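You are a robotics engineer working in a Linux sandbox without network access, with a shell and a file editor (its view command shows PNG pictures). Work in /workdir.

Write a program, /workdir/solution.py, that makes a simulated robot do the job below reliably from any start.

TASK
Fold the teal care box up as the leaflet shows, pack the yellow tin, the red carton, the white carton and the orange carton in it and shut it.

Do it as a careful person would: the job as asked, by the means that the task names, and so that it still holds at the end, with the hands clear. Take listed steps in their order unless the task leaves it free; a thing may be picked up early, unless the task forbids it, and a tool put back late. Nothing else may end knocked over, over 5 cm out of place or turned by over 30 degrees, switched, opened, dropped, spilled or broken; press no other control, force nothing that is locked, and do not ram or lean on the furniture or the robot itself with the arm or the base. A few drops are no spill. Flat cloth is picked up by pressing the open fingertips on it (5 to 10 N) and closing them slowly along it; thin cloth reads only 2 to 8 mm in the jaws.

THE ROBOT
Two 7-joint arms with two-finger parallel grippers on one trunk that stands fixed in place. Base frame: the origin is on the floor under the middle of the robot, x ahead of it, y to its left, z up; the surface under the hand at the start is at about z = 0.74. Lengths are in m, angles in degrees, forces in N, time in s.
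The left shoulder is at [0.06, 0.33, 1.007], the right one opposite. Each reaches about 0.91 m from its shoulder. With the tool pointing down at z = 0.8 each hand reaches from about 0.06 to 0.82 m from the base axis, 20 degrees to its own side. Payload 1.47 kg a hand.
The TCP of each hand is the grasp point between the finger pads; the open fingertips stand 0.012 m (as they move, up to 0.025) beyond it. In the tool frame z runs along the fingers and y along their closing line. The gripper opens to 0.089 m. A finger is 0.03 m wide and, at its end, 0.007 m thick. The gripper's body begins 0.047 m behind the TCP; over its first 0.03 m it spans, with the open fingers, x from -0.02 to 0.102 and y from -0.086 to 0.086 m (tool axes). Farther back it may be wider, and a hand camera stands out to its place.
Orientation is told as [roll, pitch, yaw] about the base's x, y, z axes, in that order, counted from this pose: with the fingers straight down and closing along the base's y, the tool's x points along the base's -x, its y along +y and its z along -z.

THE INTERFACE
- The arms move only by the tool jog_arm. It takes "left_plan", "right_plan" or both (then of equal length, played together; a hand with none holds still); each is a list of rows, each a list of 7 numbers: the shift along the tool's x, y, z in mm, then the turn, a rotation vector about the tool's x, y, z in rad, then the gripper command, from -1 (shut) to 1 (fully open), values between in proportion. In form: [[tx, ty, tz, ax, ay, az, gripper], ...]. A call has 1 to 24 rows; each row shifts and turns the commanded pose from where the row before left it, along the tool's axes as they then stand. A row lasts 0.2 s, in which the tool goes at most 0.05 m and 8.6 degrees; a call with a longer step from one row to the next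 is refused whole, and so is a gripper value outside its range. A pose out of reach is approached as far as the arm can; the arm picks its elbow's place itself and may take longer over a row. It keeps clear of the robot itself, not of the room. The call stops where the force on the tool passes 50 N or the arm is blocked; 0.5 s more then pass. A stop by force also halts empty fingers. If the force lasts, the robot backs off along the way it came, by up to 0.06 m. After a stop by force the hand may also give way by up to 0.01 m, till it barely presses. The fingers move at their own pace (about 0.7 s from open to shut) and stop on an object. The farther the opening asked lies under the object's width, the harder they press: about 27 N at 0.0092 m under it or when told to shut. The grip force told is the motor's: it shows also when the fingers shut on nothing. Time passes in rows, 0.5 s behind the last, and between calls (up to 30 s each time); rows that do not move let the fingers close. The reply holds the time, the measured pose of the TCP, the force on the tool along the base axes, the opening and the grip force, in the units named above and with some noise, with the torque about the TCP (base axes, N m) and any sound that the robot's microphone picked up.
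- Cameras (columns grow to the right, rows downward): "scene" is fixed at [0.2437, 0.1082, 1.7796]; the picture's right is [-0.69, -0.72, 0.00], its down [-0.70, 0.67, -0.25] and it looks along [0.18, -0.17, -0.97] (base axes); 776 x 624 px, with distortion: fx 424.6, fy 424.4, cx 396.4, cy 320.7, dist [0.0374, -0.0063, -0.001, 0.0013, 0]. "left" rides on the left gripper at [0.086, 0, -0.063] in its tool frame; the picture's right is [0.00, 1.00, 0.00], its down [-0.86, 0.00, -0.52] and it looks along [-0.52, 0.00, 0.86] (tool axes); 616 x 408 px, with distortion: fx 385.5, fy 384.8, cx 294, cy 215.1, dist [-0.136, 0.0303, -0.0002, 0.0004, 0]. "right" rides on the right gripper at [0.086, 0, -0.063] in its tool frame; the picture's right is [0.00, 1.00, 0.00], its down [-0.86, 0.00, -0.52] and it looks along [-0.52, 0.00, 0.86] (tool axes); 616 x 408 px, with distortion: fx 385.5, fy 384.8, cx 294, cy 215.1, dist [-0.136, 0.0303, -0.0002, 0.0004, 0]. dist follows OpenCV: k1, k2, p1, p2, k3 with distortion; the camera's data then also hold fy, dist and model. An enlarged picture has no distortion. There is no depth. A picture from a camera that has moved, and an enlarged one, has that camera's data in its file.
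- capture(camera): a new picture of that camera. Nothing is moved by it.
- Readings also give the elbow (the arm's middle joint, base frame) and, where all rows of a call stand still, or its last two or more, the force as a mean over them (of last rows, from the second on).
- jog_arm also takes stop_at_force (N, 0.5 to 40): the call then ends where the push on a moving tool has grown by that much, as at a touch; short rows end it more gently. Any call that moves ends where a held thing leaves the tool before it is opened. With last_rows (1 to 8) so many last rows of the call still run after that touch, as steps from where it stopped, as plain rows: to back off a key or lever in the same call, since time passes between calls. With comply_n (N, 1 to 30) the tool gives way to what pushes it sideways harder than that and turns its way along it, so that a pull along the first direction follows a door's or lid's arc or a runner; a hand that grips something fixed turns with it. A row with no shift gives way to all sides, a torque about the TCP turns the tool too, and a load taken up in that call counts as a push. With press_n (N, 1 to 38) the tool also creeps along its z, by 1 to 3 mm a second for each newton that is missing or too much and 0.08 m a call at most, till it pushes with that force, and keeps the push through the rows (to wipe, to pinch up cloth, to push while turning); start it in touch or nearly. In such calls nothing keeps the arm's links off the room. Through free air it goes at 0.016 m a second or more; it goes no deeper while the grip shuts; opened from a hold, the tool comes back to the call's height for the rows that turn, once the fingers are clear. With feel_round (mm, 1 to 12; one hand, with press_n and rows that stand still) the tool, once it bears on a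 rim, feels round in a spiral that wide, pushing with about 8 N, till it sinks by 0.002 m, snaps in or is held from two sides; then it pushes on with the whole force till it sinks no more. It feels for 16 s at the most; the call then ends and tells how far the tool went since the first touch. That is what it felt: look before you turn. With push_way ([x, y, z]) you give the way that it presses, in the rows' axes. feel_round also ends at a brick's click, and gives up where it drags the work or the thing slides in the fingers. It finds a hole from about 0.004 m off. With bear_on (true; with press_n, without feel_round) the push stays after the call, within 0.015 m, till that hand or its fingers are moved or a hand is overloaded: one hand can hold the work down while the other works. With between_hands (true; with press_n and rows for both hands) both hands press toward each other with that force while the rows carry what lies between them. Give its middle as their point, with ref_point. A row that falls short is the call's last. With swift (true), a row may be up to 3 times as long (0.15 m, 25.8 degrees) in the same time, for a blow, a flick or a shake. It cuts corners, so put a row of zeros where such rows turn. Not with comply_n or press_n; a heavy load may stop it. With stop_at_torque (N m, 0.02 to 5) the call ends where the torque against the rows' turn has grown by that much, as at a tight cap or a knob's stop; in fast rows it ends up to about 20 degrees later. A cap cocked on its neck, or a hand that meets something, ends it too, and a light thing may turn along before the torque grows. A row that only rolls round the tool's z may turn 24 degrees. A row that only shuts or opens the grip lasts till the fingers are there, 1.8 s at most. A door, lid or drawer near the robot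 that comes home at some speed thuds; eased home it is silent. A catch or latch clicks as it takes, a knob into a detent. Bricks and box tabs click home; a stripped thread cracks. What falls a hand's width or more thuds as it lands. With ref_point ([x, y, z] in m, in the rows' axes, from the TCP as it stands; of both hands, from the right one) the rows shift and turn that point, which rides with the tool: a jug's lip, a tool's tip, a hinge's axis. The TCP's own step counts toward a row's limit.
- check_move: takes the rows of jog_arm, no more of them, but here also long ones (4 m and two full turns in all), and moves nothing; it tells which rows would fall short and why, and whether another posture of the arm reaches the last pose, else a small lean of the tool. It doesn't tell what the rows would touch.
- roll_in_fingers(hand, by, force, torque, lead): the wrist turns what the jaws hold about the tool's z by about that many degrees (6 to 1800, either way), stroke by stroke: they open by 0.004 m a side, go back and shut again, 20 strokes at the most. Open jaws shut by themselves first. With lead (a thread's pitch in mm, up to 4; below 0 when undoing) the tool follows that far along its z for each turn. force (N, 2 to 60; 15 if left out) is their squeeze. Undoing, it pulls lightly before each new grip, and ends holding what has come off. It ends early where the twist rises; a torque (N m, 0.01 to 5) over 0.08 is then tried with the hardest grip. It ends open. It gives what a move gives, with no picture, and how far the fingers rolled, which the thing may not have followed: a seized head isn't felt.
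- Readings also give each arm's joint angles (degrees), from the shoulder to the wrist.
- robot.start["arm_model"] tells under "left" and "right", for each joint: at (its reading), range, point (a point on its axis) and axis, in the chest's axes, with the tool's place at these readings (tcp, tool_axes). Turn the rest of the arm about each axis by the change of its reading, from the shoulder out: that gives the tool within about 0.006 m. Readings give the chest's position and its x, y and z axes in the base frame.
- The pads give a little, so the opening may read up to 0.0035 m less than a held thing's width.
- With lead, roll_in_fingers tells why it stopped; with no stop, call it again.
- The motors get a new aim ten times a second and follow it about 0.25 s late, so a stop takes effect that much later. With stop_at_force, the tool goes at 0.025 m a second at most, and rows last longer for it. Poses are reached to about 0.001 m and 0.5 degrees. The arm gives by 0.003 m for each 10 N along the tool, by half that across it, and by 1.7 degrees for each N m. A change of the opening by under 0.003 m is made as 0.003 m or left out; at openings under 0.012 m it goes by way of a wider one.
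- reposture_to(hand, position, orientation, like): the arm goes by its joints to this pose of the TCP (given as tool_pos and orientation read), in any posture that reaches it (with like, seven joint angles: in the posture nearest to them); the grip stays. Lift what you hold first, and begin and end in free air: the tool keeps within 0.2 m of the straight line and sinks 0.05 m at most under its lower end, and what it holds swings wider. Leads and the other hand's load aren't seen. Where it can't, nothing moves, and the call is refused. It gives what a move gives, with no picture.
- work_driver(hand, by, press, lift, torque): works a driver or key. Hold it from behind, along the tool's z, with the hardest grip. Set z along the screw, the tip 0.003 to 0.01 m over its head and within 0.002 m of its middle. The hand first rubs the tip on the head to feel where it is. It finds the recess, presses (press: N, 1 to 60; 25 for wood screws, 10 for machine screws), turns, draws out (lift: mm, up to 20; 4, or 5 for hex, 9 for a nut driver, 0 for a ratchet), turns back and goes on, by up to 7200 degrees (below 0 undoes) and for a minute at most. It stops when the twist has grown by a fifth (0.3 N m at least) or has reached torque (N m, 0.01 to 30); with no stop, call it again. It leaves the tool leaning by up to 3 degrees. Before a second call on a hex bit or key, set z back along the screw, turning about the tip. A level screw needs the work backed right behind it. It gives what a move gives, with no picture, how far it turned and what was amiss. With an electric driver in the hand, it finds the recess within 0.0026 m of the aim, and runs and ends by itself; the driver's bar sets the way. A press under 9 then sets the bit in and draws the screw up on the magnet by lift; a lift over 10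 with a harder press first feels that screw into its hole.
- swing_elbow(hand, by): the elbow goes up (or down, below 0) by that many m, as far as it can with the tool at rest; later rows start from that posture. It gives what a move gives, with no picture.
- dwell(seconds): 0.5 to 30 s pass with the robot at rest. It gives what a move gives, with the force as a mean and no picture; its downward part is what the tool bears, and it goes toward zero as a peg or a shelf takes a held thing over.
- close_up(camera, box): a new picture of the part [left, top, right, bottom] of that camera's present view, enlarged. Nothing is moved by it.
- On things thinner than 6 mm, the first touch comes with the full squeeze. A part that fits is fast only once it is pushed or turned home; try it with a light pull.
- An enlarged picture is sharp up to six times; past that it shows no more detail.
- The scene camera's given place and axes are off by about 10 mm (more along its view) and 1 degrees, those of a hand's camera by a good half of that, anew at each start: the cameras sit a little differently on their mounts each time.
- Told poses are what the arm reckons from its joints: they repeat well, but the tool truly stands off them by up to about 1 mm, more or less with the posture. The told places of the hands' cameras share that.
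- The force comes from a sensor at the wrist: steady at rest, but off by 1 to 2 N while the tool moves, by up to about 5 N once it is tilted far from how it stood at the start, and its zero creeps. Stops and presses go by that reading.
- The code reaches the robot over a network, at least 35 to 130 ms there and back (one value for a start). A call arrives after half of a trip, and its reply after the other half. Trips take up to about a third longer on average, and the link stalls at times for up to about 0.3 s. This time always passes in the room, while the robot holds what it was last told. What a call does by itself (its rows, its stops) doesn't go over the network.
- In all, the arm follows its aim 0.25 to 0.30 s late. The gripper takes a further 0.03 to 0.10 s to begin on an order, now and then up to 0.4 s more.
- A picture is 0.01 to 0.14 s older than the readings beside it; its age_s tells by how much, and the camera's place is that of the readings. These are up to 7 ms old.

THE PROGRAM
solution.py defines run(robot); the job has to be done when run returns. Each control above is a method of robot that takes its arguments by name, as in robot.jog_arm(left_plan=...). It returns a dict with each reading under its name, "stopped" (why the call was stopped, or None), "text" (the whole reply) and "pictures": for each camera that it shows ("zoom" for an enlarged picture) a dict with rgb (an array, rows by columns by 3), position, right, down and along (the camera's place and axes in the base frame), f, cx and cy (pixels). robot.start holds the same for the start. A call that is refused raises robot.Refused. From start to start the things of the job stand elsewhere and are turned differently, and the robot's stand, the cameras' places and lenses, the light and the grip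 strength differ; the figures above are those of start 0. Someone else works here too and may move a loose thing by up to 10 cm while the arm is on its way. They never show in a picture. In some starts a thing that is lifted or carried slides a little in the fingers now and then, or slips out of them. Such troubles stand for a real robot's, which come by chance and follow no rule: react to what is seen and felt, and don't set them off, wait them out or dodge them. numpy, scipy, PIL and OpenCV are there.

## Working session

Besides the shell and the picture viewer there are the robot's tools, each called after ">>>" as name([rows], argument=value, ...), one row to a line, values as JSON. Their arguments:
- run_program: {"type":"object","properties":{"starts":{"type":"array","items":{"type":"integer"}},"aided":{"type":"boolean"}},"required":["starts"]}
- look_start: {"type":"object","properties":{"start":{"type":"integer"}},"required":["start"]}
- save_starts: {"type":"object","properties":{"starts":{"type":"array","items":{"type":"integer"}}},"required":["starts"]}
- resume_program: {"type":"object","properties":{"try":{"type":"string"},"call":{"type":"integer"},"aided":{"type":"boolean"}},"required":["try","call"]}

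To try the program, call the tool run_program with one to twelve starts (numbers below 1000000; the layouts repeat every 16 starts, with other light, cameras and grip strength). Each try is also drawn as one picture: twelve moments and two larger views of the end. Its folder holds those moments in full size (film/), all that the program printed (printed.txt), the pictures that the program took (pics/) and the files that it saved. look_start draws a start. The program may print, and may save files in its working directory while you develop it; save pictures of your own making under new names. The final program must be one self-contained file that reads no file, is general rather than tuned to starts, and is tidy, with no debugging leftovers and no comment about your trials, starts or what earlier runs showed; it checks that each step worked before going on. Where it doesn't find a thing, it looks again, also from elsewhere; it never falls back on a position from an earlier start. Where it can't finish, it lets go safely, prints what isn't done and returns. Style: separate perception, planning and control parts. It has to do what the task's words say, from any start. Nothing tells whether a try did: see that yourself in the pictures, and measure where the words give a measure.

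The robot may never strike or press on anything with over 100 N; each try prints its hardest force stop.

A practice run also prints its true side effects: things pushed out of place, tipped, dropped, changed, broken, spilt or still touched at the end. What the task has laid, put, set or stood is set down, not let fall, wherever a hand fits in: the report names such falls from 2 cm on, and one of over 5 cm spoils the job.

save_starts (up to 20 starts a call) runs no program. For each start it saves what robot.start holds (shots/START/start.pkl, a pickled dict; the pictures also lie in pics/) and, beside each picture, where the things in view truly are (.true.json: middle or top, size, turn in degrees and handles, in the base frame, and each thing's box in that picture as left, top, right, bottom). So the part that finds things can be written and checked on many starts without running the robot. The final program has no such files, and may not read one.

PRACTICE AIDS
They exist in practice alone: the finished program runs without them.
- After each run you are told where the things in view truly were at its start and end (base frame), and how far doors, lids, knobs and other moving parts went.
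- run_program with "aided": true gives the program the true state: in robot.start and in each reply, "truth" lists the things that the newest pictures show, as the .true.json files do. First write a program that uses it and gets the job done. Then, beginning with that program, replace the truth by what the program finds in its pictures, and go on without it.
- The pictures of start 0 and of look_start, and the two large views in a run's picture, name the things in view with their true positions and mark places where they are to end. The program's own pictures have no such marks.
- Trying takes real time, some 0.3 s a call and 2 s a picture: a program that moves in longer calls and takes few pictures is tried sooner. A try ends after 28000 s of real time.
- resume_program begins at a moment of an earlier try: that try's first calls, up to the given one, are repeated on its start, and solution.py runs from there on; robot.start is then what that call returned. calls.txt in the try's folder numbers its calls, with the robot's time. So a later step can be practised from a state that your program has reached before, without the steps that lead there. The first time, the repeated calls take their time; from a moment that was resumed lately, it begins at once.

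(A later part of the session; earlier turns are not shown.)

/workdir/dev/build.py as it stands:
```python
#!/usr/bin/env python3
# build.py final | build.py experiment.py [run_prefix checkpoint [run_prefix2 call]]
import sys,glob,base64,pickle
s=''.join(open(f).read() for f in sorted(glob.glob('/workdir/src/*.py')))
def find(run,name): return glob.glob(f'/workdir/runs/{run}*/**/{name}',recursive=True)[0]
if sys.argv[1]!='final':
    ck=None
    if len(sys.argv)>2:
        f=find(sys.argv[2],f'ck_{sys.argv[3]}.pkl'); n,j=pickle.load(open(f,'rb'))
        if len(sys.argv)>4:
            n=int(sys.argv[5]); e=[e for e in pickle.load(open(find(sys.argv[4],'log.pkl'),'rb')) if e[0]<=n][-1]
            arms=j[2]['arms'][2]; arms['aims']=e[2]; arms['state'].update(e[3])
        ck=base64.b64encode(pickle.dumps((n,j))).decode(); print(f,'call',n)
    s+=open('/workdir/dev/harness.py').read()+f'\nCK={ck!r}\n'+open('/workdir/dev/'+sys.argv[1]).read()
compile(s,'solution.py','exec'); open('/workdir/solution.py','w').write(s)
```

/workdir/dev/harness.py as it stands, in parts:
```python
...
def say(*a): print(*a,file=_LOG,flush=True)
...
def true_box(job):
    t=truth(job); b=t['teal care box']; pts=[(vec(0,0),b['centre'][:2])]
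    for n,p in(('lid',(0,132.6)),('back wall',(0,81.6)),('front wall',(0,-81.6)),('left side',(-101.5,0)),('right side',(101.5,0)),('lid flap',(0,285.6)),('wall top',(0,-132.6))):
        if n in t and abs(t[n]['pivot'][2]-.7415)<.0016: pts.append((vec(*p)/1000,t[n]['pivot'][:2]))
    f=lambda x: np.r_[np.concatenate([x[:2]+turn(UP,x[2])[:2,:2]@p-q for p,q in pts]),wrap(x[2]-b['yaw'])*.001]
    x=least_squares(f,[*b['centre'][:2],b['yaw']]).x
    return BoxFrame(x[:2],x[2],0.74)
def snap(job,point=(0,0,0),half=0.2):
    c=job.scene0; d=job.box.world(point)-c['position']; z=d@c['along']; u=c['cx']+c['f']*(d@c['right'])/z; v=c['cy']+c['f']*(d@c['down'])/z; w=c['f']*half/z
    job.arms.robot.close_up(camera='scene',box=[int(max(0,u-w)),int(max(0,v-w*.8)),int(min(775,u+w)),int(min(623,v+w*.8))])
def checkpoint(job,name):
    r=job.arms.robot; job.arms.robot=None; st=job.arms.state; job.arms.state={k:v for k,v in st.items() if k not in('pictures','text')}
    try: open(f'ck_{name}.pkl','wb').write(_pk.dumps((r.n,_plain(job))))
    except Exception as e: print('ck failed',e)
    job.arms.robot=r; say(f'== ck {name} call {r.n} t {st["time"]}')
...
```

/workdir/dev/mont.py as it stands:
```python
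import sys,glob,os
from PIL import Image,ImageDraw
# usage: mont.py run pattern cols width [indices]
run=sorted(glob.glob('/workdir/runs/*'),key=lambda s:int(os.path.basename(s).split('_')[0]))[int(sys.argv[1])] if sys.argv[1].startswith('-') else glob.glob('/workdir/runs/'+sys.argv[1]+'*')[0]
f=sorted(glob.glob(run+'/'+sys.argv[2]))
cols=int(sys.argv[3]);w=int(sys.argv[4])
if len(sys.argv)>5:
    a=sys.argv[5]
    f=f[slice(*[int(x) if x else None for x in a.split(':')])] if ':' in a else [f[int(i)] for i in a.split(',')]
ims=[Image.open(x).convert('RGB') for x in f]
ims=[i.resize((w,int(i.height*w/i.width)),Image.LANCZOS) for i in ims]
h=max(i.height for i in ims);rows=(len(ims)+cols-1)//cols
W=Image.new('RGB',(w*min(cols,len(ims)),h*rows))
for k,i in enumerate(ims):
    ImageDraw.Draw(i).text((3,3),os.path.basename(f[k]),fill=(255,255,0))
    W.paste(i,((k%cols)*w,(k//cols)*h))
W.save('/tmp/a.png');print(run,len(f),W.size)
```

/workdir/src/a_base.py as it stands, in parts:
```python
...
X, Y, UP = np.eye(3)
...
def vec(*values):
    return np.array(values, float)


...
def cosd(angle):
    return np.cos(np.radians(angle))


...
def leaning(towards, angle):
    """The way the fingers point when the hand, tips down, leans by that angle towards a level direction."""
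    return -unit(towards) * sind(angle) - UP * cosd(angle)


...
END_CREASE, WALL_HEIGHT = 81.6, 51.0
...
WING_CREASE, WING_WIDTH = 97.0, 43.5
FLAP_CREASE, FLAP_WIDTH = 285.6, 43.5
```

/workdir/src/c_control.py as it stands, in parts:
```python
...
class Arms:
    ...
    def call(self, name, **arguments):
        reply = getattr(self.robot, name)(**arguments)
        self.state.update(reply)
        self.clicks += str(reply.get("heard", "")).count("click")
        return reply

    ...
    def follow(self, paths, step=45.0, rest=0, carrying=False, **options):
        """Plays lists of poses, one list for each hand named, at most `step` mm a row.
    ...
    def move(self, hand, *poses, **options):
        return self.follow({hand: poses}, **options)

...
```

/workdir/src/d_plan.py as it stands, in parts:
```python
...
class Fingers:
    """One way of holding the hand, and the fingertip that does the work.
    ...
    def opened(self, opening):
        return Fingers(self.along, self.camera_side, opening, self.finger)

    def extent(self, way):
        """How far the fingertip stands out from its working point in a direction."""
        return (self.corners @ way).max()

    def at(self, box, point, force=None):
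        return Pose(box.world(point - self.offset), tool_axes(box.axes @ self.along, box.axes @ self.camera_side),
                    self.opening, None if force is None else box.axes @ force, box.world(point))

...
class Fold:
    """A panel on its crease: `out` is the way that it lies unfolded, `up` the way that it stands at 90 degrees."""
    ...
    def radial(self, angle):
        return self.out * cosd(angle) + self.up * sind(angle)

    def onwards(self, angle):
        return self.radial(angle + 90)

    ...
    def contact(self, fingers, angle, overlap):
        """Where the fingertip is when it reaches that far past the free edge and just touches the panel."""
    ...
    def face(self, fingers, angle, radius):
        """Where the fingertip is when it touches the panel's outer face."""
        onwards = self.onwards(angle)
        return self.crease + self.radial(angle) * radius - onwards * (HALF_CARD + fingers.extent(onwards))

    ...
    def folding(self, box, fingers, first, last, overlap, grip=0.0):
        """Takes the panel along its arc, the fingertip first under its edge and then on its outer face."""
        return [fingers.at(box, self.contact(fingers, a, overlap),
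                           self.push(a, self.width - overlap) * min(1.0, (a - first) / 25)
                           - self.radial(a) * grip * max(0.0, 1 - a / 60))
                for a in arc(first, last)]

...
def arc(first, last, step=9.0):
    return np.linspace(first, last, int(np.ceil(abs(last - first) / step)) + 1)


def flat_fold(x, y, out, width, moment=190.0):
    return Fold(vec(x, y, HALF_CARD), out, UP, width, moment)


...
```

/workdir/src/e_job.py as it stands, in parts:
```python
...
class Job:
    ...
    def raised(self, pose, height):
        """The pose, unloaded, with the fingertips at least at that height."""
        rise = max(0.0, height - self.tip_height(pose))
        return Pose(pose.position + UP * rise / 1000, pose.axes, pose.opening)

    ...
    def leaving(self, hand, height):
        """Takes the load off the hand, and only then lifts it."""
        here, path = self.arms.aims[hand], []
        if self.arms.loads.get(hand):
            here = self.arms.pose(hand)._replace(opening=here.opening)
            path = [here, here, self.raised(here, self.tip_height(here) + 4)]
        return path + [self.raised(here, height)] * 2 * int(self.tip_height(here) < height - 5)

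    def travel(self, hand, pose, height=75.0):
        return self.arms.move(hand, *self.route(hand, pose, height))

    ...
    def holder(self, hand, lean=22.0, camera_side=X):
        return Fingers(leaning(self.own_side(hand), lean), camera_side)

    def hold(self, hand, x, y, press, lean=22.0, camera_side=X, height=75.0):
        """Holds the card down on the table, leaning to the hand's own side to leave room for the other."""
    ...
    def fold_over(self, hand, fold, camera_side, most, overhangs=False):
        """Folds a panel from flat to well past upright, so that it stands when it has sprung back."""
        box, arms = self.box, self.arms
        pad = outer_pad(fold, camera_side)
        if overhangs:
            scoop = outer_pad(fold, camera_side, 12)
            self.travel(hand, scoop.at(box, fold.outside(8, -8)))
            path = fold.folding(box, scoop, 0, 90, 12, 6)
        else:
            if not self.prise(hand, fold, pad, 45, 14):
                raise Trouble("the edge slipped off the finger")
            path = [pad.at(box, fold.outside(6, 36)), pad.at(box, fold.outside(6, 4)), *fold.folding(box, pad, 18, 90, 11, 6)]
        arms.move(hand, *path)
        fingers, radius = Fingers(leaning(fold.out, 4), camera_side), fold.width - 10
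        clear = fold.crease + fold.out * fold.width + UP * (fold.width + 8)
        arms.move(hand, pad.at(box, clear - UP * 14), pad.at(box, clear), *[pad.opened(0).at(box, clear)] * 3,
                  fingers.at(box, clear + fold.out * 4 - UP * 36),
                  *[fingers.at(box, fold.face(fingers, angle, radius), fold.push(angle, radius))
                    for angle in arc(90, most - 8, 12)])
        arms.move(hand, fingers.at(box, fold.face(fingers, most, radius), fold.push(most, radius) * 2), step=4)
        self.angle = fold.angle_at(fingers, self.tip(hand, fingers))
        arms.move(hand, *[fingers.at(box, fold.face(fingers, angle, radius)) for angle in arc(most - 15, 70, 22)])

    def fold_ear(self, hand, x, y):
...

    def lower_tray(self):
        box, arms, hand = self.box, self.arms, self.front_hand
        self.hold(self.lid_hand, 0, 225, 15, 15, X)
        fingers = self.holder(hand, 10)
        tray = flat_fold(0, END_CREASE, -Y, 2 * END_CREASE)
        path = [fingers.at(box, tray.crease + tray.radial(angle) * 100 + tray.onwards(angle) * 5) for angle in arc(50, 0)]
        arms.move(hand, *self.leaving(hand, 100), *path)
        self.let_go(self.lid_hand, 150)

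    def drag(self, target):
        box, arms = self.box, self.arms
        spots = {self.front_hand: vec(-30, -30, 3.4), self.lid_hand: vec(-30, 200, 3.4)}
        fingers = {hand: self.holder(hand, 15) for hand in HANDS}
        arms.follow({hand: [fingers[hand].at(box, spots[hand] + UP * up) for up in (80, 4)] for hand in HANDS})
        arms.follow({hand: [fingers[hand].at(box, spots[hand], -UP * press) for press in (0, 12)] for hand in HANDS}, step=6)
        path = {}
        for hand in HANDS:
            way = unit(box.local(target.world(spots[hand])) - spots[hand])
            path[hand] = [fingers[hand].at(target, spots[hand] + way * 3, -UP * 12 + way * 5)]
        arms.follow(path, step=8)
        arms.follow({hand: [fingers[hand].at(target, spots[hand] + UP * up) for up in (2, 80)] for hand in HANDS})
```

>>> resume_program(try="038_start3", call=71, aided=true)

```text
start 3: the program ran to its end; ended at 186 s after 15 calls; force stops 0; side effects: care box lid is still touched; picture: runs/042_start3/film.png
truly, at the start (base frame, m): teal care box middle [0.612, -0.19, 0.741], turned 3.0 degrees; yellow tin middle [0.72, 0.224, 0.75], turned 55.0 degrees; teal care box inside top [0.612, -0.188, 0.743], turned 3.0 degrees; red carton middle [0.524, 0.265, 0.75], turned 102.0 degrees; white carton middle [0.505, -0.397, 0.749], turned 117.0 degrees; orange carton middle [0.712, -0.453, 0.75], turned 111.0 degrees; teal care box left front ear middle [0.49, -0.304, 0.741], turned to -0.0 degrees (shut 90.0, open 0.0); teal care box inner wall middle [0.62, -0.354, 0.741], turned to -0.0 degrees (shut 90.0, open 0.0); teal care box wall top middle [0.619, -0.326, 0.741], turned to -0.0 degrees (shut 90.0, open 0.0); teal care box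 front wall middle [0.617, -0.297, 0.741], turned to -0.0 degrees (shut 90.0, open 0.0); teal care box left lid wing middle [0.485, 0.017, 0.741], turned to 0.0 degrees (shut 90.0, open 0.0); teal care box lid flap middle [0.597, 0.116, 0.741], turned to 0.0 degrees (shut 90.0, open 0.0); teal care box left side middle [0.485, -0.196, 0.741], turned to 0.0 degrees (shut 90.0, open 0.0); teal care box lid middle [0.602, 0.019, 0.741], turned to 0.0 degrees (shut 90.0, open 0.0); teal care box left back ear middle [0.48, -0.09, 0.741], turned to 0.0 degrees (shut 90.0, open 0.0); teal care box right front ear middle [0.744, -0.291, 0.741], turned to -0.0 degrees (shut 90.0, open 0.0)
truly, at the end (base frame, m): teal care box middle [0.584, -0.129, 0.782], turned 2.0 degrees; yellow tin middle [0.72, 0.224, 0.75], turned 55.0 degrees; red carton middle [0.524, 0.265, 0.75], turned 102.0 degrees; white carton middle [0.505, -0.397, 0.749], turned 117.0 degrees; orange carton middle [0.712, -0.453, 0.75], turned 111.0 degrees; teal care box back wall middle [0.581, -0.032, 0.741], turned to 29.9 degrees (shut 90.0, open 0.0); teal care box right lid wing middle [0.69, 0.076, 0.755], turned to 42.2 degrees (shut 90.0, open 0.0); teal care box lid middle [0.579, 0.07, 0.741], turned to 0.1 degrees (shut 90.0, open 0.0); teal care box left back ear middle [0.508, -0.049, 0.765], turned to 88.4 degrees (shut 90.0, open 0.0); teal care box right back ear middle [0.655, -0.046, 0.766], turned to 89.4 degrees (shut 90.0, open 0.0); teal care box left lid wing middle [0.462, 0.07, 0.742], turned to 0.4 degrees (shut 90.0, open 0.0); teal care box lid flap middle [0.576, 0.167, 0.742], turned to 0.2 degrees (shut 90.0, open 0.0); teal care box left side middle [0.482, -0.118, 0.805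], turned to 89.0 degrees (shut 90.0, open 0.0); teal care box right side middle [0.686, -0.113, 0.804], turned to 89.0 degrees (shut 90.0, open 0.0); teal care box inner wall middle [0.585, -0.18, 0.843], turned to 93.5 degrees (shut 90.0, open 0.0); teal care box wall top middle [0.585, -0.171, 0.866], turned to 85.6 degrees (shut 90.0, open 0.0)
truly, parts that move: teal care box left front ear turns from 90 (shut) to 0 (open) degrees: -0 at the start, -0 to 90.8 on the way, 90.8 at the end; teal care box inner wall turns from 90 (shut) to 0 (open) degrees: -0 at the start, -0 to 93.6 on the way, 93.5 at the end; teal care box wall top turns from 90 (shut) to 0 (open) degrees: -0 at the start, -0 to 85.6 on the way, 85.6 at the end; teal care box front wall turns from 90 (shut) to 0 (open) degrees: -0 at the start, -0 to 90.5 on the way, 90.5 at the end; teal care box left lid wing turns from 90 (shut) to 0 (open) degrees: 0 at the start, 0 to 0.4 on the way, 0.4 at the end; teal care box lid flap turns from 90 (shut) to 0 (open) degrees: 0 at the start, 0 to 0.2 on the way, 0.2 at the end; teal care box left side turns from 90 (shut) to 0 (open) degrees: 0 at the start, 0 to 89 on the way, 89 at the end; teal care box lid turns from 90 (shut) to 0 (open) degrees: 0 at the start, -0.3 to 0.2 on the way, 0.1 at the end
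ad.at(box, clear - UP * 14), pad.at(box, clear), *[pad.opened(0).at(box, clear)] * 3,
    ~~~~~~~~~^^^^^^^^^^^^^^^^^^^^^^^^^^^^^^^^^^^^^^^^^^^^^^^^^^^^^^^^^^^^^^^^^^^^^^^^^^^^^^^^^^^^^^^^^^^^^
              fingers.at(box, clear + fold.out * 4 - UP * 36),
              ^^^^^^^^^^^^^^^^^^^^^^^^^^^^^^^^^^^^^^^^^^^^^^^^
              *[fingers.at(box, fold.face(fingers, angle, radius), fold.push(angle, radius))
              ^^^^^^^^^^^^^^^^^^^^^^^^^^^^^^^^^^^^^^^^^^^^^^^^^^^^^^^^^^^^^^^^^^^^^^^^^^^^^^
                for angle in arc(90, most - 8, 12)])
                ^^^^^^^^^^^^^^^^^^^^^^^^^^^^^^^^^^^^
  File "solution.py", line 248, in move
    return self.follow({hand: poses}, **options)
           ~~~~~~~~~~~^^^^^^^^^^^^^^^^^^^^^^^^^^
  File "solution.py", line 222, in follow
    raise Trouble("a pose was out of the arm's reach")
<run_path>.Trouble: a pose was out of the arm's reach
```

```bash
cd /workdir; dev/l
```

```text
/workdir/runs/042_start3
72 156s hold<raise_back |L [0.3 214.8 10.2] F[0.6 0.7 0.1] w0 | fw=90 iw=94 lfe=90 rfe=90 wt=86 d[0 0] 0
73 158s hold<raise_back |L [0.8 214.3 7.6] F[-0.2 0.3 30.2] w0 | d[0 -1] 0
74 160s raise_back |F [0.5 -95.5 37.9] F[0.3 -0.1 -0.1] w0 |
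75 162s raise_back |F [-0.6 -85.7 38.3] F[-1.3 -10.1 2.4] w0 | lfe=91 rfe=91
76 165s raise_back |F [-0.5 113.7 169.3] F[0.5 -0.1 7.1] w0 | bw=89 rbe=90 d[1 80] 0 tilt89
77 170s raise_back |F [-0.2 146.7 60.1] F[-0.0 -0.3 0.1] w0 | bw=30 lbe=88 ls=89 rs=89 d[0 10] 0 tilt30
78 171s hold<raise_back |F [0.2 159.7 8.2] F[0.2 -0.1 0.3] w0 |
79 172s hold<raise_back |F [-0.7 159.2 2.9] F[-0.2 -0.6 29.4] w0 |
== ck pinned call 79 t 172.5
80 176s meet_edge<prise |L [102.6 212.0 4.7] F[0.1 0.5 -0.2] w88 |
81 177s meet_edge<prise |L [103.4 211.7 1.9] F[1.2 0.2 4.5] w89 |
82 178s meet_edge<prise |L [95.5 211.0 2.5] F[6.4 1.8 7.4] w89 |
83 179s meet_edge<prise |L [95.2 211.0 2.4] F[15.9 -0.3 3.5] w89 |
84 181s prise<fold_over |L [83.4 211.6 31.1] F[14.0 1.2 5.9] w89 | rw=41 d[0 11] 1 tilt30
85 184s fold_over |L [54.6 210.6 36.2] F[4.5 0.4 2.2] w89 | rw=88 d[0 10] 1 tilt30
86 186s fold_over |L [141.3 212.9 26.7] F[0.5 0.1 -0.1] w0 | rw=42
   ! ['left hand out of reach, approached as far as the arm can: row 8 (row 8: the arm is stretched; short by 0.012 m and 0.0 degrees)']
```

```bash
cd /workdir; python3 - <<'E'
p='/workdir/src/e_job.py'; s=open(p).read()
s=s.replace("fold.folding(box, scoop, 0, 90, 12, 6)","fold.folding(box, scoop, 0, 99, 12, 6)").replace("fold.folding(box, pad, 18, 90, 11, 6)","fold.folding(box, pad, 18, 99, 11, 6)")
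s=s.replace("Fingers(leaning(fold.out, 4), camera_side), fold.width - 10","Fingers(-UP, camera_side), fold.width - 10")
s=s.replace("clear = fold.crease + fold.out * fold.width + UP * (fold.width + 8)","clear = fold.crease + fold.out * fold.width * 0.9 + UP * (fold.width + 8)")
s=s.replace("*[pad.opened(0).at(box, clear)] * 3,","*[fingers.at(box, clear + fold.out * 4)] * 3,")
open(p,'w').write(s)
E
cat > dev/x10.py <<'E'
def experiment(job):
    a=job.arms; B=job.box; F,L=job.front_hand,job.lid_hand
    for x in (1,-1):
        job.fold_over(L,flat_fold(x*WING_CREASE,212,x*X,WING_WIDTH,170),Y,174,x<0); say(job.angle)
    job.fold_over(L,flat_fold(0,FLAP_CREASE,Y,FLAP_WIDTH,200),X,177); say(job.angle)
    checkpoint(job,'wings'); snap(job,(0,150,0))
    job.lower_tray()
    job.box=B=true_box(job); checkpoint(job,'lowered'); snap(job,(0,100,0))
E
python3 dev/build.py x10.py 042 pinned
```

```text
/workdir/runs/042_start3/ck_pinned.pkl call 79
```

>>> resume_program(try="042_start3", call=79, aided=true)

```text
start 3: the program ran to its end; ended at 233 s after 28 calls; force stops 0; side effects: none; picture: runs/043_start3/film.png
truly, at the start (base frame, m): teal care box middle [0.612, -0.19, 0.741], turned 3.0 degrees; yellow tin middle [0.72, 0.224, 0.75], turned 55.0 degrees; teal care box inside top [0.612, -0.188, 0.743], turned 3.0 degrees; red carton middle [0.524, 0.265, 0.75], turned 102.0 degrees; white carton middle [0.505, -0.397, 0.749], turned 117.0 degrees; orange carton middle [0.712, -0.453, 0.75], turned 111.0 degrees; teal care box left front ear middle [0.49, -0.304, 0.741], turned to -0.0 degrees (shut 90.0, open 0.0); teal care box inner wall middle [0.62, -0.354, 0.741], turned to -0.0 degrees (shut 90.0, open 0.0); teal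 care box wall top middle [0.619, -0.326, 0.741], turned to -0.0 degrees (shut 90.0, open 0.0); teal care box front wall middle [0.617, -0.297, 0.741], turned to -0.0 degrees (shut 90.0, open 0.0); teal care box left lid wing middle [0.485, 0.017, 0.741], turned to 0.0 degrees (shut 90.0, open 0.0); teal care box lid flap middle [0.597, 0.116, 0.741], turned to 0.0 degrees (shut 90.0, open 0.0); teal care box left side middle [0.485, -0.196, 0.741], turned to 0.0 degrees (shut 90.0, open 0.0); teal care box lid middle [0.602, 0.019, 0.741], turned to 0.0 degrees (shut 90.0, open 0.0); teal care box left back ear middle [0.48, -0.09, 0.741], turned to 0.0 degrees (shut 90.0, open 0.0); teal care box right front ear middle [0.744, -0.291, 0.741], turned to -0.0 degrees (shut 90.0, open 0.0)
truly, at the end (base frame, m): teal care box middle [0.585, -0.14, 0.741], turned 1.0 degrees; yellow tin middle [0.72, 0.224, 0.75], turned 55.0 degrees; teal care box inside top [0.585, -0.138, 0.743], turned 1.0 degrees; red carton middle [0.524, 0.265, 0.75], turned 102.0 degrees; white carton middle [0.505, -0.397, 0.749], turned 117.0 degrees; orange carton middle [0.712, -0.453, 0.75], turned 111.0 degrees; teal care box inner wall middle [0.587, -0.214, 0.768], turned to 93.5 degrees (shut 90.0, open 0.0); teal care box front wall middle [0.587, -0.221, 0.767], turned to 89.4 degrees (shut 90.0, open 0.0); teal care box wall top middle [0.587, -0.218, 0.793], turned to 85.7 degrees (shut 90.0, open 0.0); teal care box left front ear middle [0.514, -0.22, 0.768], turned to 89.6 degrees (shut 90.0, open 0.0); teal care box right front ear middle [0.66, -0.216, 0.768], turned to 89.6 degrees (shut 90.0, open 0.0); teal care box left side middle [0.483, -0.142, 0.767], turned to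 89.0 degrees (shut 90.0, open 0.0); teal care box right side middle [0.687, -0.137, 0.767], turned to 89.0 degrees (shut 90.0, open 0.0); teal care box left back ear middle [0.509, -0.063, 0.768], turned to 88.4 degrees (shut 90.0, open 0.0); teal care box right back ear middle [0.656, -0.059, 0.768], turned to 89.3 degrees (shut 90.0, open 0.0); teal care box back wall middle [0.582, -0.033, 0.744], turned to 5.1 degrees (shut 90.0, open 0.0)
truly, parts that move: teal care box left front ear turns from 90 (shut) to 0 (open) degrees: -0 at the start, -0 to 90.8 on the way, 89.6 at the end; teal care box inner wall turns from 90 (shut) to 0 (open) degrees: -0 at the start, -0 to 93.6 on the way, 93.5 at the end; teal care box wall top turns from 90 (shut) to 0 (open) degrees: -0 at the start, -0 to 85.7 on the way, 85.7 at the end; teal care box front wall turns from 90 (shut) to 0 (open) degrees: -0 at the start, -0 to 90.5 on the way, 89.4 at the end; teal care box left lid wing turns from 90 (shut) to 0 (open) degrees: 0 at the start, 0 to 172 on the way, 72.9 at the end; teal care box lid flap turns from 90 (shut) to 0 (open) degrees: 0 at the start, 0 to 172 on the way, 73.9 at the end; teal care box left side turns from 90 (shut) to 0 (open) degrees: 0 at the start, 0 to 89 on the way, 89 at the end; teal care box lid turns from 90 (shut) to 0 (open) degrees: 0 at the start, -0.3 to 0.2 on the way, -0 at the end
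```

```bash
cd /workdir; dev/l
```

```text
/workdir/runs/043_start3
80 176s meet_edge<prise |L [102.4 211.9 4.7] F[0.1 0.5 -0.2] w88 | bw=30 iw=94 lbe=88 ls=89 rbe=89 rs=89 d[0 10] 0 tilt30
81 177s meet_edge<prise |L [103.1 211.6 1.8] F[1.2 0.2 4.5] w89 |
82 178s meet_edge<prise |L [95.4 211.4 2.5] F[6.4 1.8 7.4] w89 |
83 179s meet_edge<prise |L [95.1 211.4 2.4] F[15.9 -0.3 3.5] w89 |
84 181s prise<fold_over |L [83.2 211.6 31.1] F[14.2 0.7 6.2] w89 | rw=42 d[0 11] 1 tilt30
85 184s fold_over |L [49.7 211.1 36.3] F[4.0 0.0 2.8] w89 | rw=96
86 188s fold_over |L [65.1 212.8 7.5] F[2.7 0.4 3.0] w0 | rw=172 d[0 10] 1 tilt30
87 189s fold_over |L [64.8 212.9 6.9] F[2.0 1.1 12.5] w0 |
88 191s fold_over |L [127.3 212.2 31.8] F[2.5 0.9 6.6] w0 | rw=62
173.81370278317794
89 194s fold_over |L [-104.4 211.6 0.4] F[0.3 0.2 0.0] w89 | rw=73
90 197s fold_over |L [-48.8 212.1 41.3] F[-4.0 0.4 1.0] w89 | lw=101
91 201s fold_over |L [-64.7 211.9 9.4] F[-1.2 0.2 3.1] w0 | lw=169
92 202s fold_over |L [-64.2 211.9 7.4] F[-3.8 0.7 13.3] w0 | lw=172
93 204s fold_over |L [-122.5 211.6 33.9] F[-3.6 3.2 14.0] w0 | lw=70 d[0 11] 1 tilt30
173.1276392996994
94 208s meet_edge<prise |L [0.5 290.6 5.6] F[0.3 0.6 0.0] w88 | lw=73 d[0 10] 1 tilt30
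95 209s meet_edge<prise |L [-0.1 291.8 2.2] F[-2.0 1.8 6.1] w89 |
96 210s meet_edge<prise |L [0.6 283.4 2.6] F[-0.8 12.8 6.0] w89 |
97 213s prise<fold_over |L [0.7 271.6 31.9] F[1.5 14.0 7.2] w89 | flap=43
98 216s fold_over |L [0.3 236.1 36.9] F[-1.3 5.3 2.2] w89 | flap=100
99 220s fold_over |L [-0.5 253.9 7.3] F[-0.0 3.5 5.3] w0 | flap=172
100 221s fold_over |L [-0.5 253.7 6.8] F[-6.2 6.5 20.8] w0 |
101 223s fold_over |L [0.7 315.4 32.5] F[-6.4 4.9 12.7] w0 | flap=65
173.9088065559046
== ck wings call 101 t 222.7
103 226s hold<lower_tray |L [0.7 225.6 7.0] F[0.7 -0.1 0.2] w0 | flap=74
104 227s hold<lower_tray |L [0.7 226.0 2.6] F[-1.2 1.7 16.4] w0 |
105 231s lower_tray |F [0.1 -17.0 6.0] F[-0.0 -0.2 0.4] w0 | fw=90 lfe=90 rfe=90 wt=86 d[0 -1] 1 tilt1
106 233s let_go<lower_tray |L [2.0 226.6 149.3] F[0.4 0.4 0.1] w0 | bw=5 d[1 -1] 0
== ck lowered call 106 t 233.3
```

```bash
cd /workdir
python3 - <<'E'
p='/workdir/src/e_job.py'; s=open(p).read()
s=s.replace("""        arms.move(hand, *[fingers.at(box, fold.face(fingers, angle, radius)) for angle in arc(most - 15, 70, 22)])
""","""        arms.move(hand, *[fingers.at(box, fold.face(fingers, angle, radius + more))
                          for angle, more in ((150, 0), (130, 2), (110, 4), (90, 7), (75, 24))])
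""")
a=s.index("    def lower_tray("); b=s.index("    def drag(")
s=s[:a]+'''    def lower_tray(self):
        """Tips the tray back onto the table, one hand on its floor and the other letting the lid rise."""
        box, arms = self.box, self.arms
        self.hold(self.lid_hand, 0, 220, 8, 12, X)
        tray, lid = flat_fold(0, END_CREASE, -Y, 2 * END_CREASE), flat_fold(0, END_CREASE, Y, 204)
        pusher = self.holder(self.front_hand, 12)
        lowering = [pusher.at(box, tray.crease + tray.radial(angle) * 100 + tray.onwards(angle) * 5)
                    for angle in arc(48, 0, 6)]
        arms.move(self.front_hand, *self.leaving(self.front_hand, 100), lowering[0])
        rising = [Fingers(leaning(Y, 12 - angle), X).at(box, lid.crease + lid.radial(angle) * 138 + lid.onwards(angle) * 4)
                  for angle in np.maximum(0, arc(-6, 42, 6))]
        arms.follow({self.front_hand: lowering, self.lid_hand: rising})
        arms.follow({self.front_hand: [self.raised(lowering[-1], 80)],
                     self.lid_hand: [Fingers(leaning(Y, -30), X).at(box, vec(0, 120, 215))]})

'''+s[b:]
open(p,'w').write(s)
E
cat > dev/x10.py <<'E'
def experiment(job):
    a=job.arms; B=job.box; F,L=job.front_hand,job.lid_hand
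    for x in (1,-1):
        job.fold_over(L,flat_fold(x*WING_CREASE,212,x*X,WING_WIDTH,170),Y,173,x<0); say(job.angle)
    job.fold_over(L,flat_fold(0,FLAP_CREASE,Y,FLAP_WIDTH,200),X,173); say(job.angle)
    checkpoint(job,'wings')
    job.lower_tray()
    job.box=B=true_box(job); checkpoint(job,'lowered'); snap(job,(0,100,0))
    fg=Fingers(leaning(-Y,35),X)
    spot=vec(0,-79,54.3+fg.extent(-UP)-.6)
    job.travel(F,fg.at(B,spot+UP*5)); a.move(F,fg.at(B,spot),fg.at(B,spot,-UP*18),step=6)
    lf=Fingers(leaning(Y,45),X)
    both=flat_fold(0,END_CREASE,Y,204)
    a.move(L,Fingers(leaning(Y,10),X).at(B,vec(0,330,220)),lf.at(B,vec(0,330,60)),lf.at(B,both.contact(lf,12,15)))
    checkpoint(job,'under')
    for rng in((12,50),(55,70),(75,90)):
        a.move(L,*[lf.at(B,both.contact(lf,t,18)) for t in arc(*rng,6)])
    lid=Fold(vec(0,END_CREASE,52.5),Y,UP,153,210)
    for rng in((95,110),(115,130),(135,150)):
        a.move(L,*[lf.at(B,lid.face(lf,t,130)) for t in arc(*rng,6)])
    checkpoint(job,'near'); snap(job,(0,0,50),.15)
    for t in(155,160,165,170):
        a.move(L,lf.at(B,lid.face(lf,t,130)),step=8)
    checkpoint(job,'nearer'); snap(job,(0,0,50),.15)
E
python3 dev/build.py x10.py 042 pinned
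```

```text
/workdir/runs/042_start3/ck_pinned.pkl call 79
```

>>> resume_program(try="042_start3", call=79, aided=true)

```text
start 3: the program ran to its end; ended at 234 s after 26 calls; force stops 0; side effects: none; picture: runs/044_start3/film.png
truly, at the start (base frame, m): teal care box middle [0.612, -0.19, 0.741], turned 3.0 degrees; yellow tin middle [0.72, 0.224, 0.75], turned 55.0 degrees; teal care box inside top [0.612, -0.188, 0.743], turned 3.0 degrees; red carton middle [0.524, 0.265, 0.75], turned 102.0 degrees; white carton middle [0.505, -0.397, 0.749], turned 117.0 degrees; orange carton middle [0.712, -0.453, 0.75], turned 111.0 degrees; teal care box left front ear middle [0.49, -0.304, 0.741], turned to -0.0 degrees (shut 90.0, open 0.0); teal care box inner wall middle [0.62, -0.354, 0.741], turned to -0.0 degrees (shut 90.0, open 0.0); teal care box wall top middle [0.619, -0.326, 0.741], turned to -0.0 degrees (shut 90.0, open 0.0); teal care box front wall middle [0.617, -0.297, 0.741], turned to -0.0 degrees (shut 90.0, open 0.0); teal care box left lid wing middle [0.485, 0.017, 0.741], turned to 0.0 degrees (shut 90.0, open 0.0); teal care box lid flap middle [0.597, 0.116, 0.741], turned to 0.0 degrees (shut 90.0, open 0.0); teal care box left side middle [0.485, -0.196, 0.741], turned to 0.0 degrees (shut 90.0, open 0.0); teal care box lid middle [0.602, 0.019, 0.741], turned to 0.0 degrees (shut 90.0, open 0.0); teal care box left back ear middle [0.48, -0.09, 0.741], turned to 0.0 degrees (shut 90.0, open 0.0); teal care box right front ear middle [0.744, -0.291, 0.741], turned to -0.0 degrees (shut 90.0, open 0.0)
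truly, at the end (base frame, m): teal care box middle [0.585, -0.14, 0.741], turned 2.0 degrees; yellow tin middle [0.72, 0.224, 0.75], turned 55.0 degrees; teal care box inside top [0.585, -0.138, 0.743], turned 2.0 degrees; red carton middle [0.524, 0.265, 0.75], turned 102.0 degrees; white carton middle [0.505, -0.397, 0.749], turned 117.0 degrees; orange carton middle [0.712, -0.453, 0.75], turned 111.0 degrees; teal care box wall top middle [0.587, -0.219, 0.793], turned to 85.9 degrees (shut 90.0, open 0.0); teal care box inner wall middle [0.587, -0.215, 0.768], turned to 93.3 degrees (shut 90.0, open 0.0); teal care box front wall middle [0.587, -0.222, 0.767], turned to 89.4 degrees (shut 90.0, open 0.0); teal care box left side middle [0.483, -0.143, 0.767], turned to 89.0 degrees (shut 90.0, open 0.0); teal care box right side middle [0.687, -0.137, 0.767], turned to 89.0 degrees (shut 90.0, open 0.0); teal care box left back ear middle [0.509, -0.063, 0.767], turned to 88.4 degrees (shut 90.0, open 0.0); teal care box right back ear middle [0.656, -0.06, 0.767], turned to 89.3 degrees (shut 90.0, open 0.0); teal care box lid flap middle [0.578, 0.115, 0.849], turned to 92.6 degrees (shut 90.0, open 0.0); teal care box lid middle [0.579, 0.056, 0.797], turned to -0.8 degrees (shut 90.0, open 0.0); teal care box back wall middle [0.582, -0.036, 0.753], turned to 26.4 degrees (shut 90.0, open 0.0)
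truly, parts that move: teal care box left front ear turns from 90 (shut) to 0 (open) degrees: -0 at the start, -0 to -0 on the way, -0 at the end; teal care box inner wall turns from 90 (shut) to 0 (open) degrees: -0 at the start, -0 to 93.3 on the way, 93.3 at the end; teal care box wall top turns from 90 (shut) to 0 (open) degrees: -0 at the start, -0 to 85.9 on the way, 85.9 at the end; teal care box front wall turns from 90 (shut) to 0 (open) degrees: -0 at the start, -0 to 89.4 on the way, 89.4 at the end; teal care box left lid wing turns from 90 (shut) to 0 (open) degrees: 0 at the start, 0 to 172 on the way, 92.3 at the end; teal care box lid flap turns from 90 (shut) to 0 (open) degrees: 0 at the start, 0 to 172 on the way, 92.6 at the end; teal care box left side turns from 90 (shut) to 0 (open) degrees: 0 at the start, 0 to 89 on the way, 89 at the end; teal care box lid turns from 90 (shut) to 0 (open) degrees: 0 at the start, -0.8 to 0.2 on the way, -0.8 at the end
Traceback (most recent call last):
  File "solution.py", line 692, in run
    try: experiment(job)
         ~~~~~~~~~~^^^^^
  File "solution.py", line 703, in experiment
    job.lower_tray()
    ~~~~~~~~~~~~~~^^
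  File "solution.py", line 600, in lower_tray
    arms.follow({self.front_hand: [self.raised(lowering[-1], 80)],
    ~~~~~~~~~~~^^^^^^^^^^^^^^^^^^^^^^^^^^^^^^^^^^^^^^^^^^^^^^^^^^^
  File "solution.py", line 222, in follow
    raise Trouble("a pose was out of the arm's reach")
<run_path>.Trouble: a pose was out of the arm's reach
```

```bash
cd /workdir; dev/l 7
```

```text
/workdir/runs/044_start3
86 188s fold_over |L [63.7 212.6 7.2] F[0.4 1.5 13.9] w0 | rw=172
87 190s fold_over |L [127.3 211.1 50.5] F[0.3 0.6 0.1] w0 | rw=93
173.5256869194444
88 194s fold_over |L [-104.0 212.7 0.5] F[0.3 0.4 0.2] w89 |
89 196s fold_over |L [-48.6 213.0 41.7] F[-4.0 1.0 1.5] w89 | lw=101
90 200s fold_over |L [-65.4 213.1 9.8] F[-2.3 0.4 2.6] w0 | lw=169
91 202s fold_over |L [-64.5 213.3 7.2] F[-5.1 1.7 13.1] w0 | lw=172
92 203s fold_over |L [-127.8 212.8 51.5] F[0.3 0.5 0.0] w0 | lw=92
173.38592459688667
93 207s meet_edge<prise |L [0.4 290.9 5.4] F[0.5 0.6 0.4] w88 |
94 208s meet_edge<prise |L [1.1 291.9 2.0] F[0.3 1.5 5.3] w89 |
95 210s meet_edge<prise |L [0.9 283.6 2.8] F[-1.3 13.0 6.5] w89 |
96 212s prise<fold_over |L [1.2 271.8 31.7] F[1.8 13.0 5.8] w89 | flap=42
97 215s fold_over |L [0.8 236.2 37.4] F[-0.4 4.7 2.8] w89 | flap=100
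98 219s fold_over |L [-0.4 254.1 8.5] F[0.9 2.1 2.6] w0 | flap=170
99 220s fold_over |L [-0.6 254.0 6.9] F[-2.7 4.5 14.6] w0 | flap=172
100 222s fold_over |L [0.9 317.2 51.6] F[0.0 0.0 0.4] w0 | flap=93
173.71687551701336
== ck wings call 100 t 221.9
101 224s hold<lower_tray |L [0.8 220.3 6.7] F[0.0 0.3 0.0] w0 |
102 225s hold<lower_tray |L [1.3 220.7 2.8] F[-0.3 1.2 9.2] w0 |
103 228s lower_tray |F [-0.4 20.0 78.3] F[-0.1 0.1 0.2] w0 | d[0 10] 1 tilt29
104 231s lower_tray |L [1.1 182.8 95.7] F[-0.1 0.1 0.1] w0 |F [-0.1 -17.6 5.5] F[-0.3 -0.4 0.7] w0 | bw=26 d[1 -1] 1
105 234s lower_tray |L [-0.7 142.4 174.0] F[-0.5 0.7 0.4] w0 |F [0.1 -17.2 79.0] F[-0.0 -0.1 0.1] w0 |
   ! ['left hand out of reach, approached as far as the arm can: row 3 (row 3: the arm is stretched; short by 0.045 m and 0.0 degrees)']
```

```bash
cd /workdir; python3 - <<'E'
p='/workdir/src/e_job.py'; s=open(p).read()
s=s.replace("self.lid_hand: [Fingers(leaning(Y, -30), X).at(box, vec(0, 120, 215))]})","self.lid_hand: [Fingers(-UP, X).at(box, vec(0, 180, 175))]})")
open(p,'w').write(s)
E
cat > dev/x11.py <<'E'
def experiment(job):
    a=job.arms; F,L=job.front_hand,job.lid_hand
    job.box=B=true_box(job)
    a.follow({F:[job.raised(a.aims[F],80)],L:[Fingers(-UP, X).at(B, vec(0, 180, 175))]})
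    job.box=B=true_box(job); checkpoint(job,'lowered')
    fg=Fingers(leaning(-Y,35),X)
    spot=vec(0,-79,54.3+fg.extent(-UP)-.6)
    job.travel(F,fg.at(B,spot+UP*5)); a.move(F,fg.at(B,spot),fg.at(B,spot,-UP*18),step=6)
    lf=Fingers(leaning(Y,45),X)
    both=flat_fold(0,END_CREASE,Y,204)
    a.move(L,Fingers(leaning(Y,20),X).at(B,vec(0,310,170)),lf.at(B,vec(0,320,60)),lf.at(B,both.contact(lf,12,15)))
    checkpoint(job,'under')
    for rng in((12,50),(55,70),(75,90)):
        a.move(L,*[lf.at(B,both.contact(lf,t,18)) for t in arc(*rng,6)])
    lid=Fold(vec(0,END_CREASE,52.5),Y,UP,153,210)
    for rng in((95,110),(115,130),(135,150)):
        a.move(L,*[lf.at(B,lid.face(lf,t,130)) for t in arc(*rng,6)])
    checkpoint(job,'near'); snap(job,(0,0,50),.15)
    for t in(155,160,165,170):
        a.move(L,lf.at(B,lid.face(lf,t,130)),step=8)
    checkpoint(job,'nearer'); snap(job,(0,0,50),.15)
E
python3 dev/build.py x11.py 044 wings 044 104
```

```text
/workdir/runs/044_start3/ck_wings.pkl call 104
```

>>> resume_program(try="044_start3", call=104, aided=true)

```text
start 3: the program ran to its end; ended at 254 s after 16 calls; force stops 0; side effects: care box front is still touched; care box roll is still touched; care box lid is still touched; picture: runs/045_start3/film.png
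truly, at the start (base frame, m): teal care box middle [0.612, -0.19, 0.741], turned 3.0 degrees; yellow tin middle [0.72, 0.224, 0.75], turned 55.0 degrees; teal care box inside top [0.612, -0.188, 0.743], turned 3.0 degrees; red carton middle [0.524, 0.265, 0.75], turned 102.0 degrees; white carton middle [0.505, -0.397, 0.749], turned 117.0 degrees; orange carton middle [0.712, -0.453, 0.75], turned 111.0 degrees; teal care box left front ear middle [0.49, -0.304, 0.741], turned to -0.0 degrees (shut 90.0, open 0.0); teal care box inner wall middle [0.62, -0.354, 0.741], turned to -0.0 degrees (shut 90.0, open 0.0); teal care box wall top middle [0.619, -0.326, 0.741], turned to -0.0 degrees (shut 90.0, open 0.0); teal care box front wall middle [0.617, -0.297, 0.741], turned to -0.0 degrees (shut 90.0, open 0.0); teal care box left lid wing middle [0.485, 0.017, 0.741], turned to 0.0 degrees (shut 90.0, open 0.0); teal care box lid flap middle [0.597, 0.116, 0.741], turned to 0.0 degrees (shut 90.0, open 0.0); teal care box left side middle [0.485, -0.196, 0.741], turned to 0.0 degrees (shut 90.0, open 0.0); teal care box lid middle [0.602, 0.019, 0.741], turned to 0.0 degrees (shut 90.0, open 0.0); teal care box left back ear middle [0.48, -0.09, 0.741], turned to 0.0 degrees (shut 90.0, open 0.0); teal care box right front ear middle [0.744, -0.291, 0.741], turned to -0.0 degrees (shut 90.0, open 0.0)
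truly, at the end (base frame, m): teal care box middle [0.585, -0.14, 0.744], turned 2.0 degrees; yellow tin middle [0.72, 0.224, 0.75], turned 55.0 degrees; red carton middle [0.524, 0.265, 0.75], turned 102.0 degrees; white carton middle [0.505, -0.397, 0.749], turned 117.0 degrees; orange carton middle [0.712, -0.453, 0.75], turned 111.0 degrees; teal care box lid flap middle [0.587, -0.212, 0.814], turned to 95.3 degrees (shut 90.0, open 0.0); teal care box wall top middle [0.587, -0.22, 0.793], turned to 87.8 degrees (shut 90.0, open 0.0); teal care box lid middle [0.585, -0.135, 0.816], turned to 73.5 degrees (shut 90.0, open 0.0); teal care box front wall middle [0.587, -0.223, 0.767], turned to 89.5 degrees (shut 90.0, open 0.0); teal care box inner wall middle [0.587, -0.216, 0.768], turned to 91.4 degrees (shut 90.0, open 0.0); teal care box left front ear middle [0.514, -0.221, 0.767], turned to 89.6 degrees (shut 90.0, open 0.0); teal care box right front ear middle [0.66, -0.217, 0.767], turned to 89.6 degrees (shut 90.0, open 0.0); teal care box right lid wing middle [0.681, -0.14, 0.798], turned to 92.7 degrees (shut 90.0, open 0.0); teal care box left lid wing middle [0.489, -0.145, 0.798], turned to 92.2 degrees (shut 90.0, open 0.0); teal care box right side middle [0.687, -0.138, 0.769], turned to 89.0 degrees (shut 90.0, open 0.0); teal care box back wall middle [0.583, -0.06, 0.771], turned to 90.5 degrees (shut 90.0, open 0.0)
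truly, parts that move: teal care box left front ear turns from 90 (shut) to 0 (open) degrees: -0 at the start, -0 to 89.6 on the way, 89.6 at the end; teal care box inner wall turns from 90 (shut) to 0 (open) degrees: -0 at the start, -0 to 93.3 on the way, 91.4 at the end; teal care box wall top turns from 90 (shut) to 0 (open) degrees: -0 at the start, -0 to 87.8 on the way, 87.8 at the end; teal care box front wall turns from 90 (shut) to 0 (open) degrees: -0 at the start, -0 to 89.5 on the way, 89.5 at the end; teal care box left lid wing turns from 90 (shut) to 0 (open) degrees: 0 at the start, 0 to 172 on the way, 92.2 at the end; teal care box lid flap turns from 90 (shut) to 0 (open) degrees: 0 at the start, 0 to 172 on the way, 95.3 at the end; teal care box left side turns from 90 (shut) to 0 (open) degrees: 0 at the start, 0 to 89 on the way, 89 at the end; teal care box lid turns from 90 (shut) to 0 (open) degrees: 0 at the start, -0.8 to 73.5 on the way, 73.5 at the end
```

```bash
cd /workdir; dev/l 1
```

```text
/workdir/runs/045_start3
105 234s  |L [1.0 179.6 174.5] F[0.1 0.6 0.3] w0 |F [-0.4 -16.7 79.2] F[-0.1 -0.1 0.0] w0 | bw=26 fw=89 lbe=88 lw=92 ls=89 flap=93 rbe=89 rw=93 rs=89 wt=86 d[0 0] 0
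== ck lowered call 105 t 233.7
106 236s  |F [-0.0 -77.8 61.3] F[-0.2 -0.2 -0.2] w0 |
107 237s  |F [-0.1 -77.4 54.6] F[-0.9 -0.3 16.2] w0 |
108 240s  |L [0.5 279.9 22.7] F[1.0 0.7 0.2] w0 |
== ck under call 108 t 239.8
109 242s  |L [0.6 211.6 134.5] F[0.7 0.6 0.1] w0 | bw=48 lid=1 d[0 0] 0 tilt1
110 243s  |L [0.6 153.9 172.2] F[0.9 0.5 -0.1] w0 | bw=66 lid=4
111 245s  |L [0.5 86.4 187.4] F[0.8 1.1 0.0] w0 | bw=84 lid=7
112 246s  |L [0.1 40.3 176.0] F[0.4 1.2 0.5] w0 | bw=90 lbe=90 lid=18
113 248s  |L [0.4 0.4 153.0] F[0.4 1.2 0.9] w0 | lid=38
114 250s  |L [0.5 -29.0 119.1] F[0.9 1.5 0.7] w0 | lid=59 d[0 0] 0
== ck near call 114 t 250.0
116 251s  |L [1.2 -34.7 109.9] F[1.1 1.2 0.8] w0 | iw=93 lfe=90 lid=64 rfe=90
117 252s  |L [1.3 -38.1 105.2] F[-2.8 4.0 7.2] w0 | lid=66 flap=94 d[0 0] 0 tilt1
118 253s  |L [1.1 -42.2 91.5] F[-1.2 2.6 4.1] w0 | lid=74 d[0 0] 0
119 254s  |L [1.4 -44.6 90.9] F[-7.4 9.9 16.7] w0 | iw=92 wt=88 d[0 0] 0 tilt1
== ck nearer call 119 t 254.2
```

```bash
cd /workdir; python3 dev/mont.py 045 'pics/*zoom.png' 2 700; cp /tmp/a.png /tmp/b.png;  python3 dev/mont.py 045 'film/*.png' 3 520 3,5,7,9,10,11
```

```text
/workdir/runs/045_start3 2 (1400, 566)
/workdir/runs/045_start3 6 (1560, 650)
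```

View /tmp/b.png

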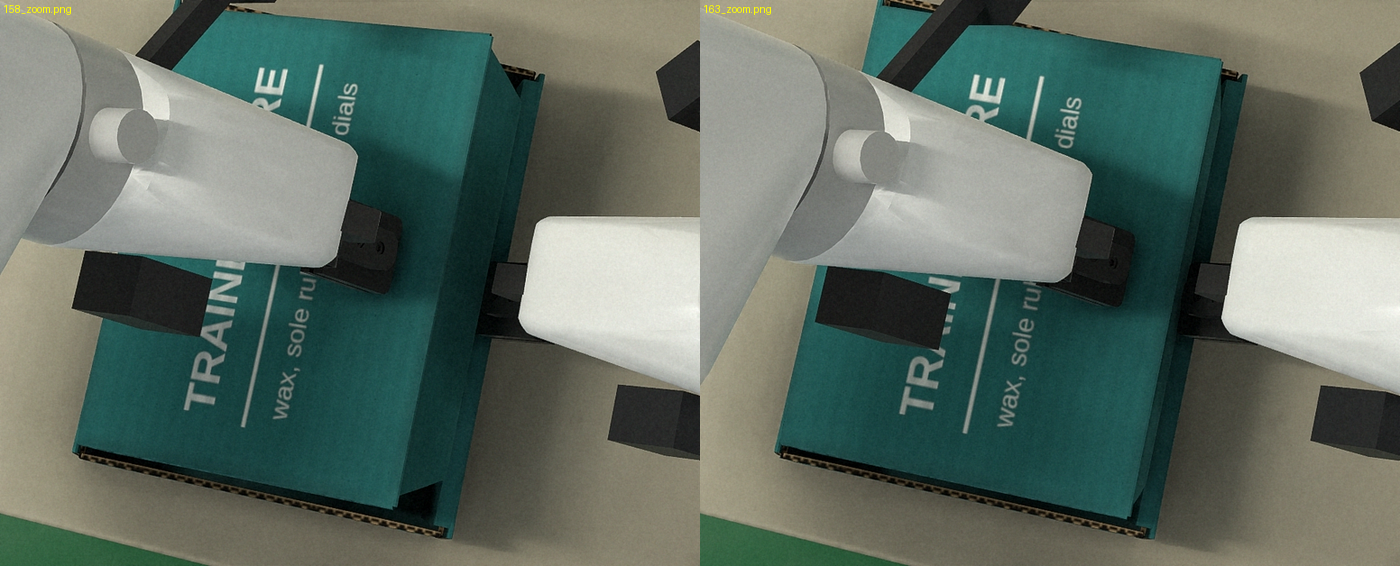

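```bash
cd /workdir
cat > dev/x11.py <<'E'
def experiment(job):
    a=job.arms; F,L=job.front_hand,job.lid_hand; B=job.box
    fg=Fingers(leaning(-Y,12),-Y)
    spot=vec(0,-68.5-15*cosd(12),54)
    job.travel(F,fg.at(B,spot+UP*5)); a.move(F,fg.at(B,spot),fg.at(B,spot,-UP*18),step=6)
    lf=Fingers(leaning(Y,45),X)
    both=flat_fold(0,END_CREASE,Y,204)
    a.move(L,Fingers(leaning(Y,20),X).at(B,vec(0,310,170)),lf.at(B,vec(0,320,60)),lf.at(B,both.contact(lf,12,15)))
    lid=Fold(vec(0,END_CREASE,52.5),Y,UP,153,210)
    a.move(L,*[lf.at(B,both.contact(lf,t,18)) for t in arc(12,90,8)],*[lf.at(B,lid.face(lf,t,130)) for t in arc(95,145,8)])
    checkpoint(job,'near')
    for t in(150,155,160,165,170,174):
        a.move(L,lf.at(B,lid.face(lf,t,130)),step=8)
    checkpoint(job,'nearer'); snap(job,(0,0,50),.15)
    a.move(F,fg.at(B,spot+UP*2),fg.at(B,spot+UP*4-Y*40),step=10)
    for t in(177,180):
        a.move(L,lf.at(B,lid.face(lf,t,130)),step=8)
    a.move(L,lf.at(B,lid.face(lf,180,130),-UP*10),step=8)
    checkpoint(job,'pressed')
    for z in (0,5,15,60): a.move(L,lf.at(B,lid.face(lf,180,130)+UP*z),step=8)
    a.call('dwell',seconds=3)
    snap(job,(0,0,50),.15)
E
python3 dev/build.py x11.py 045 lowered
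```

```text
/workdir/runs/045_start3/ck_lowered.pkl call 105
```

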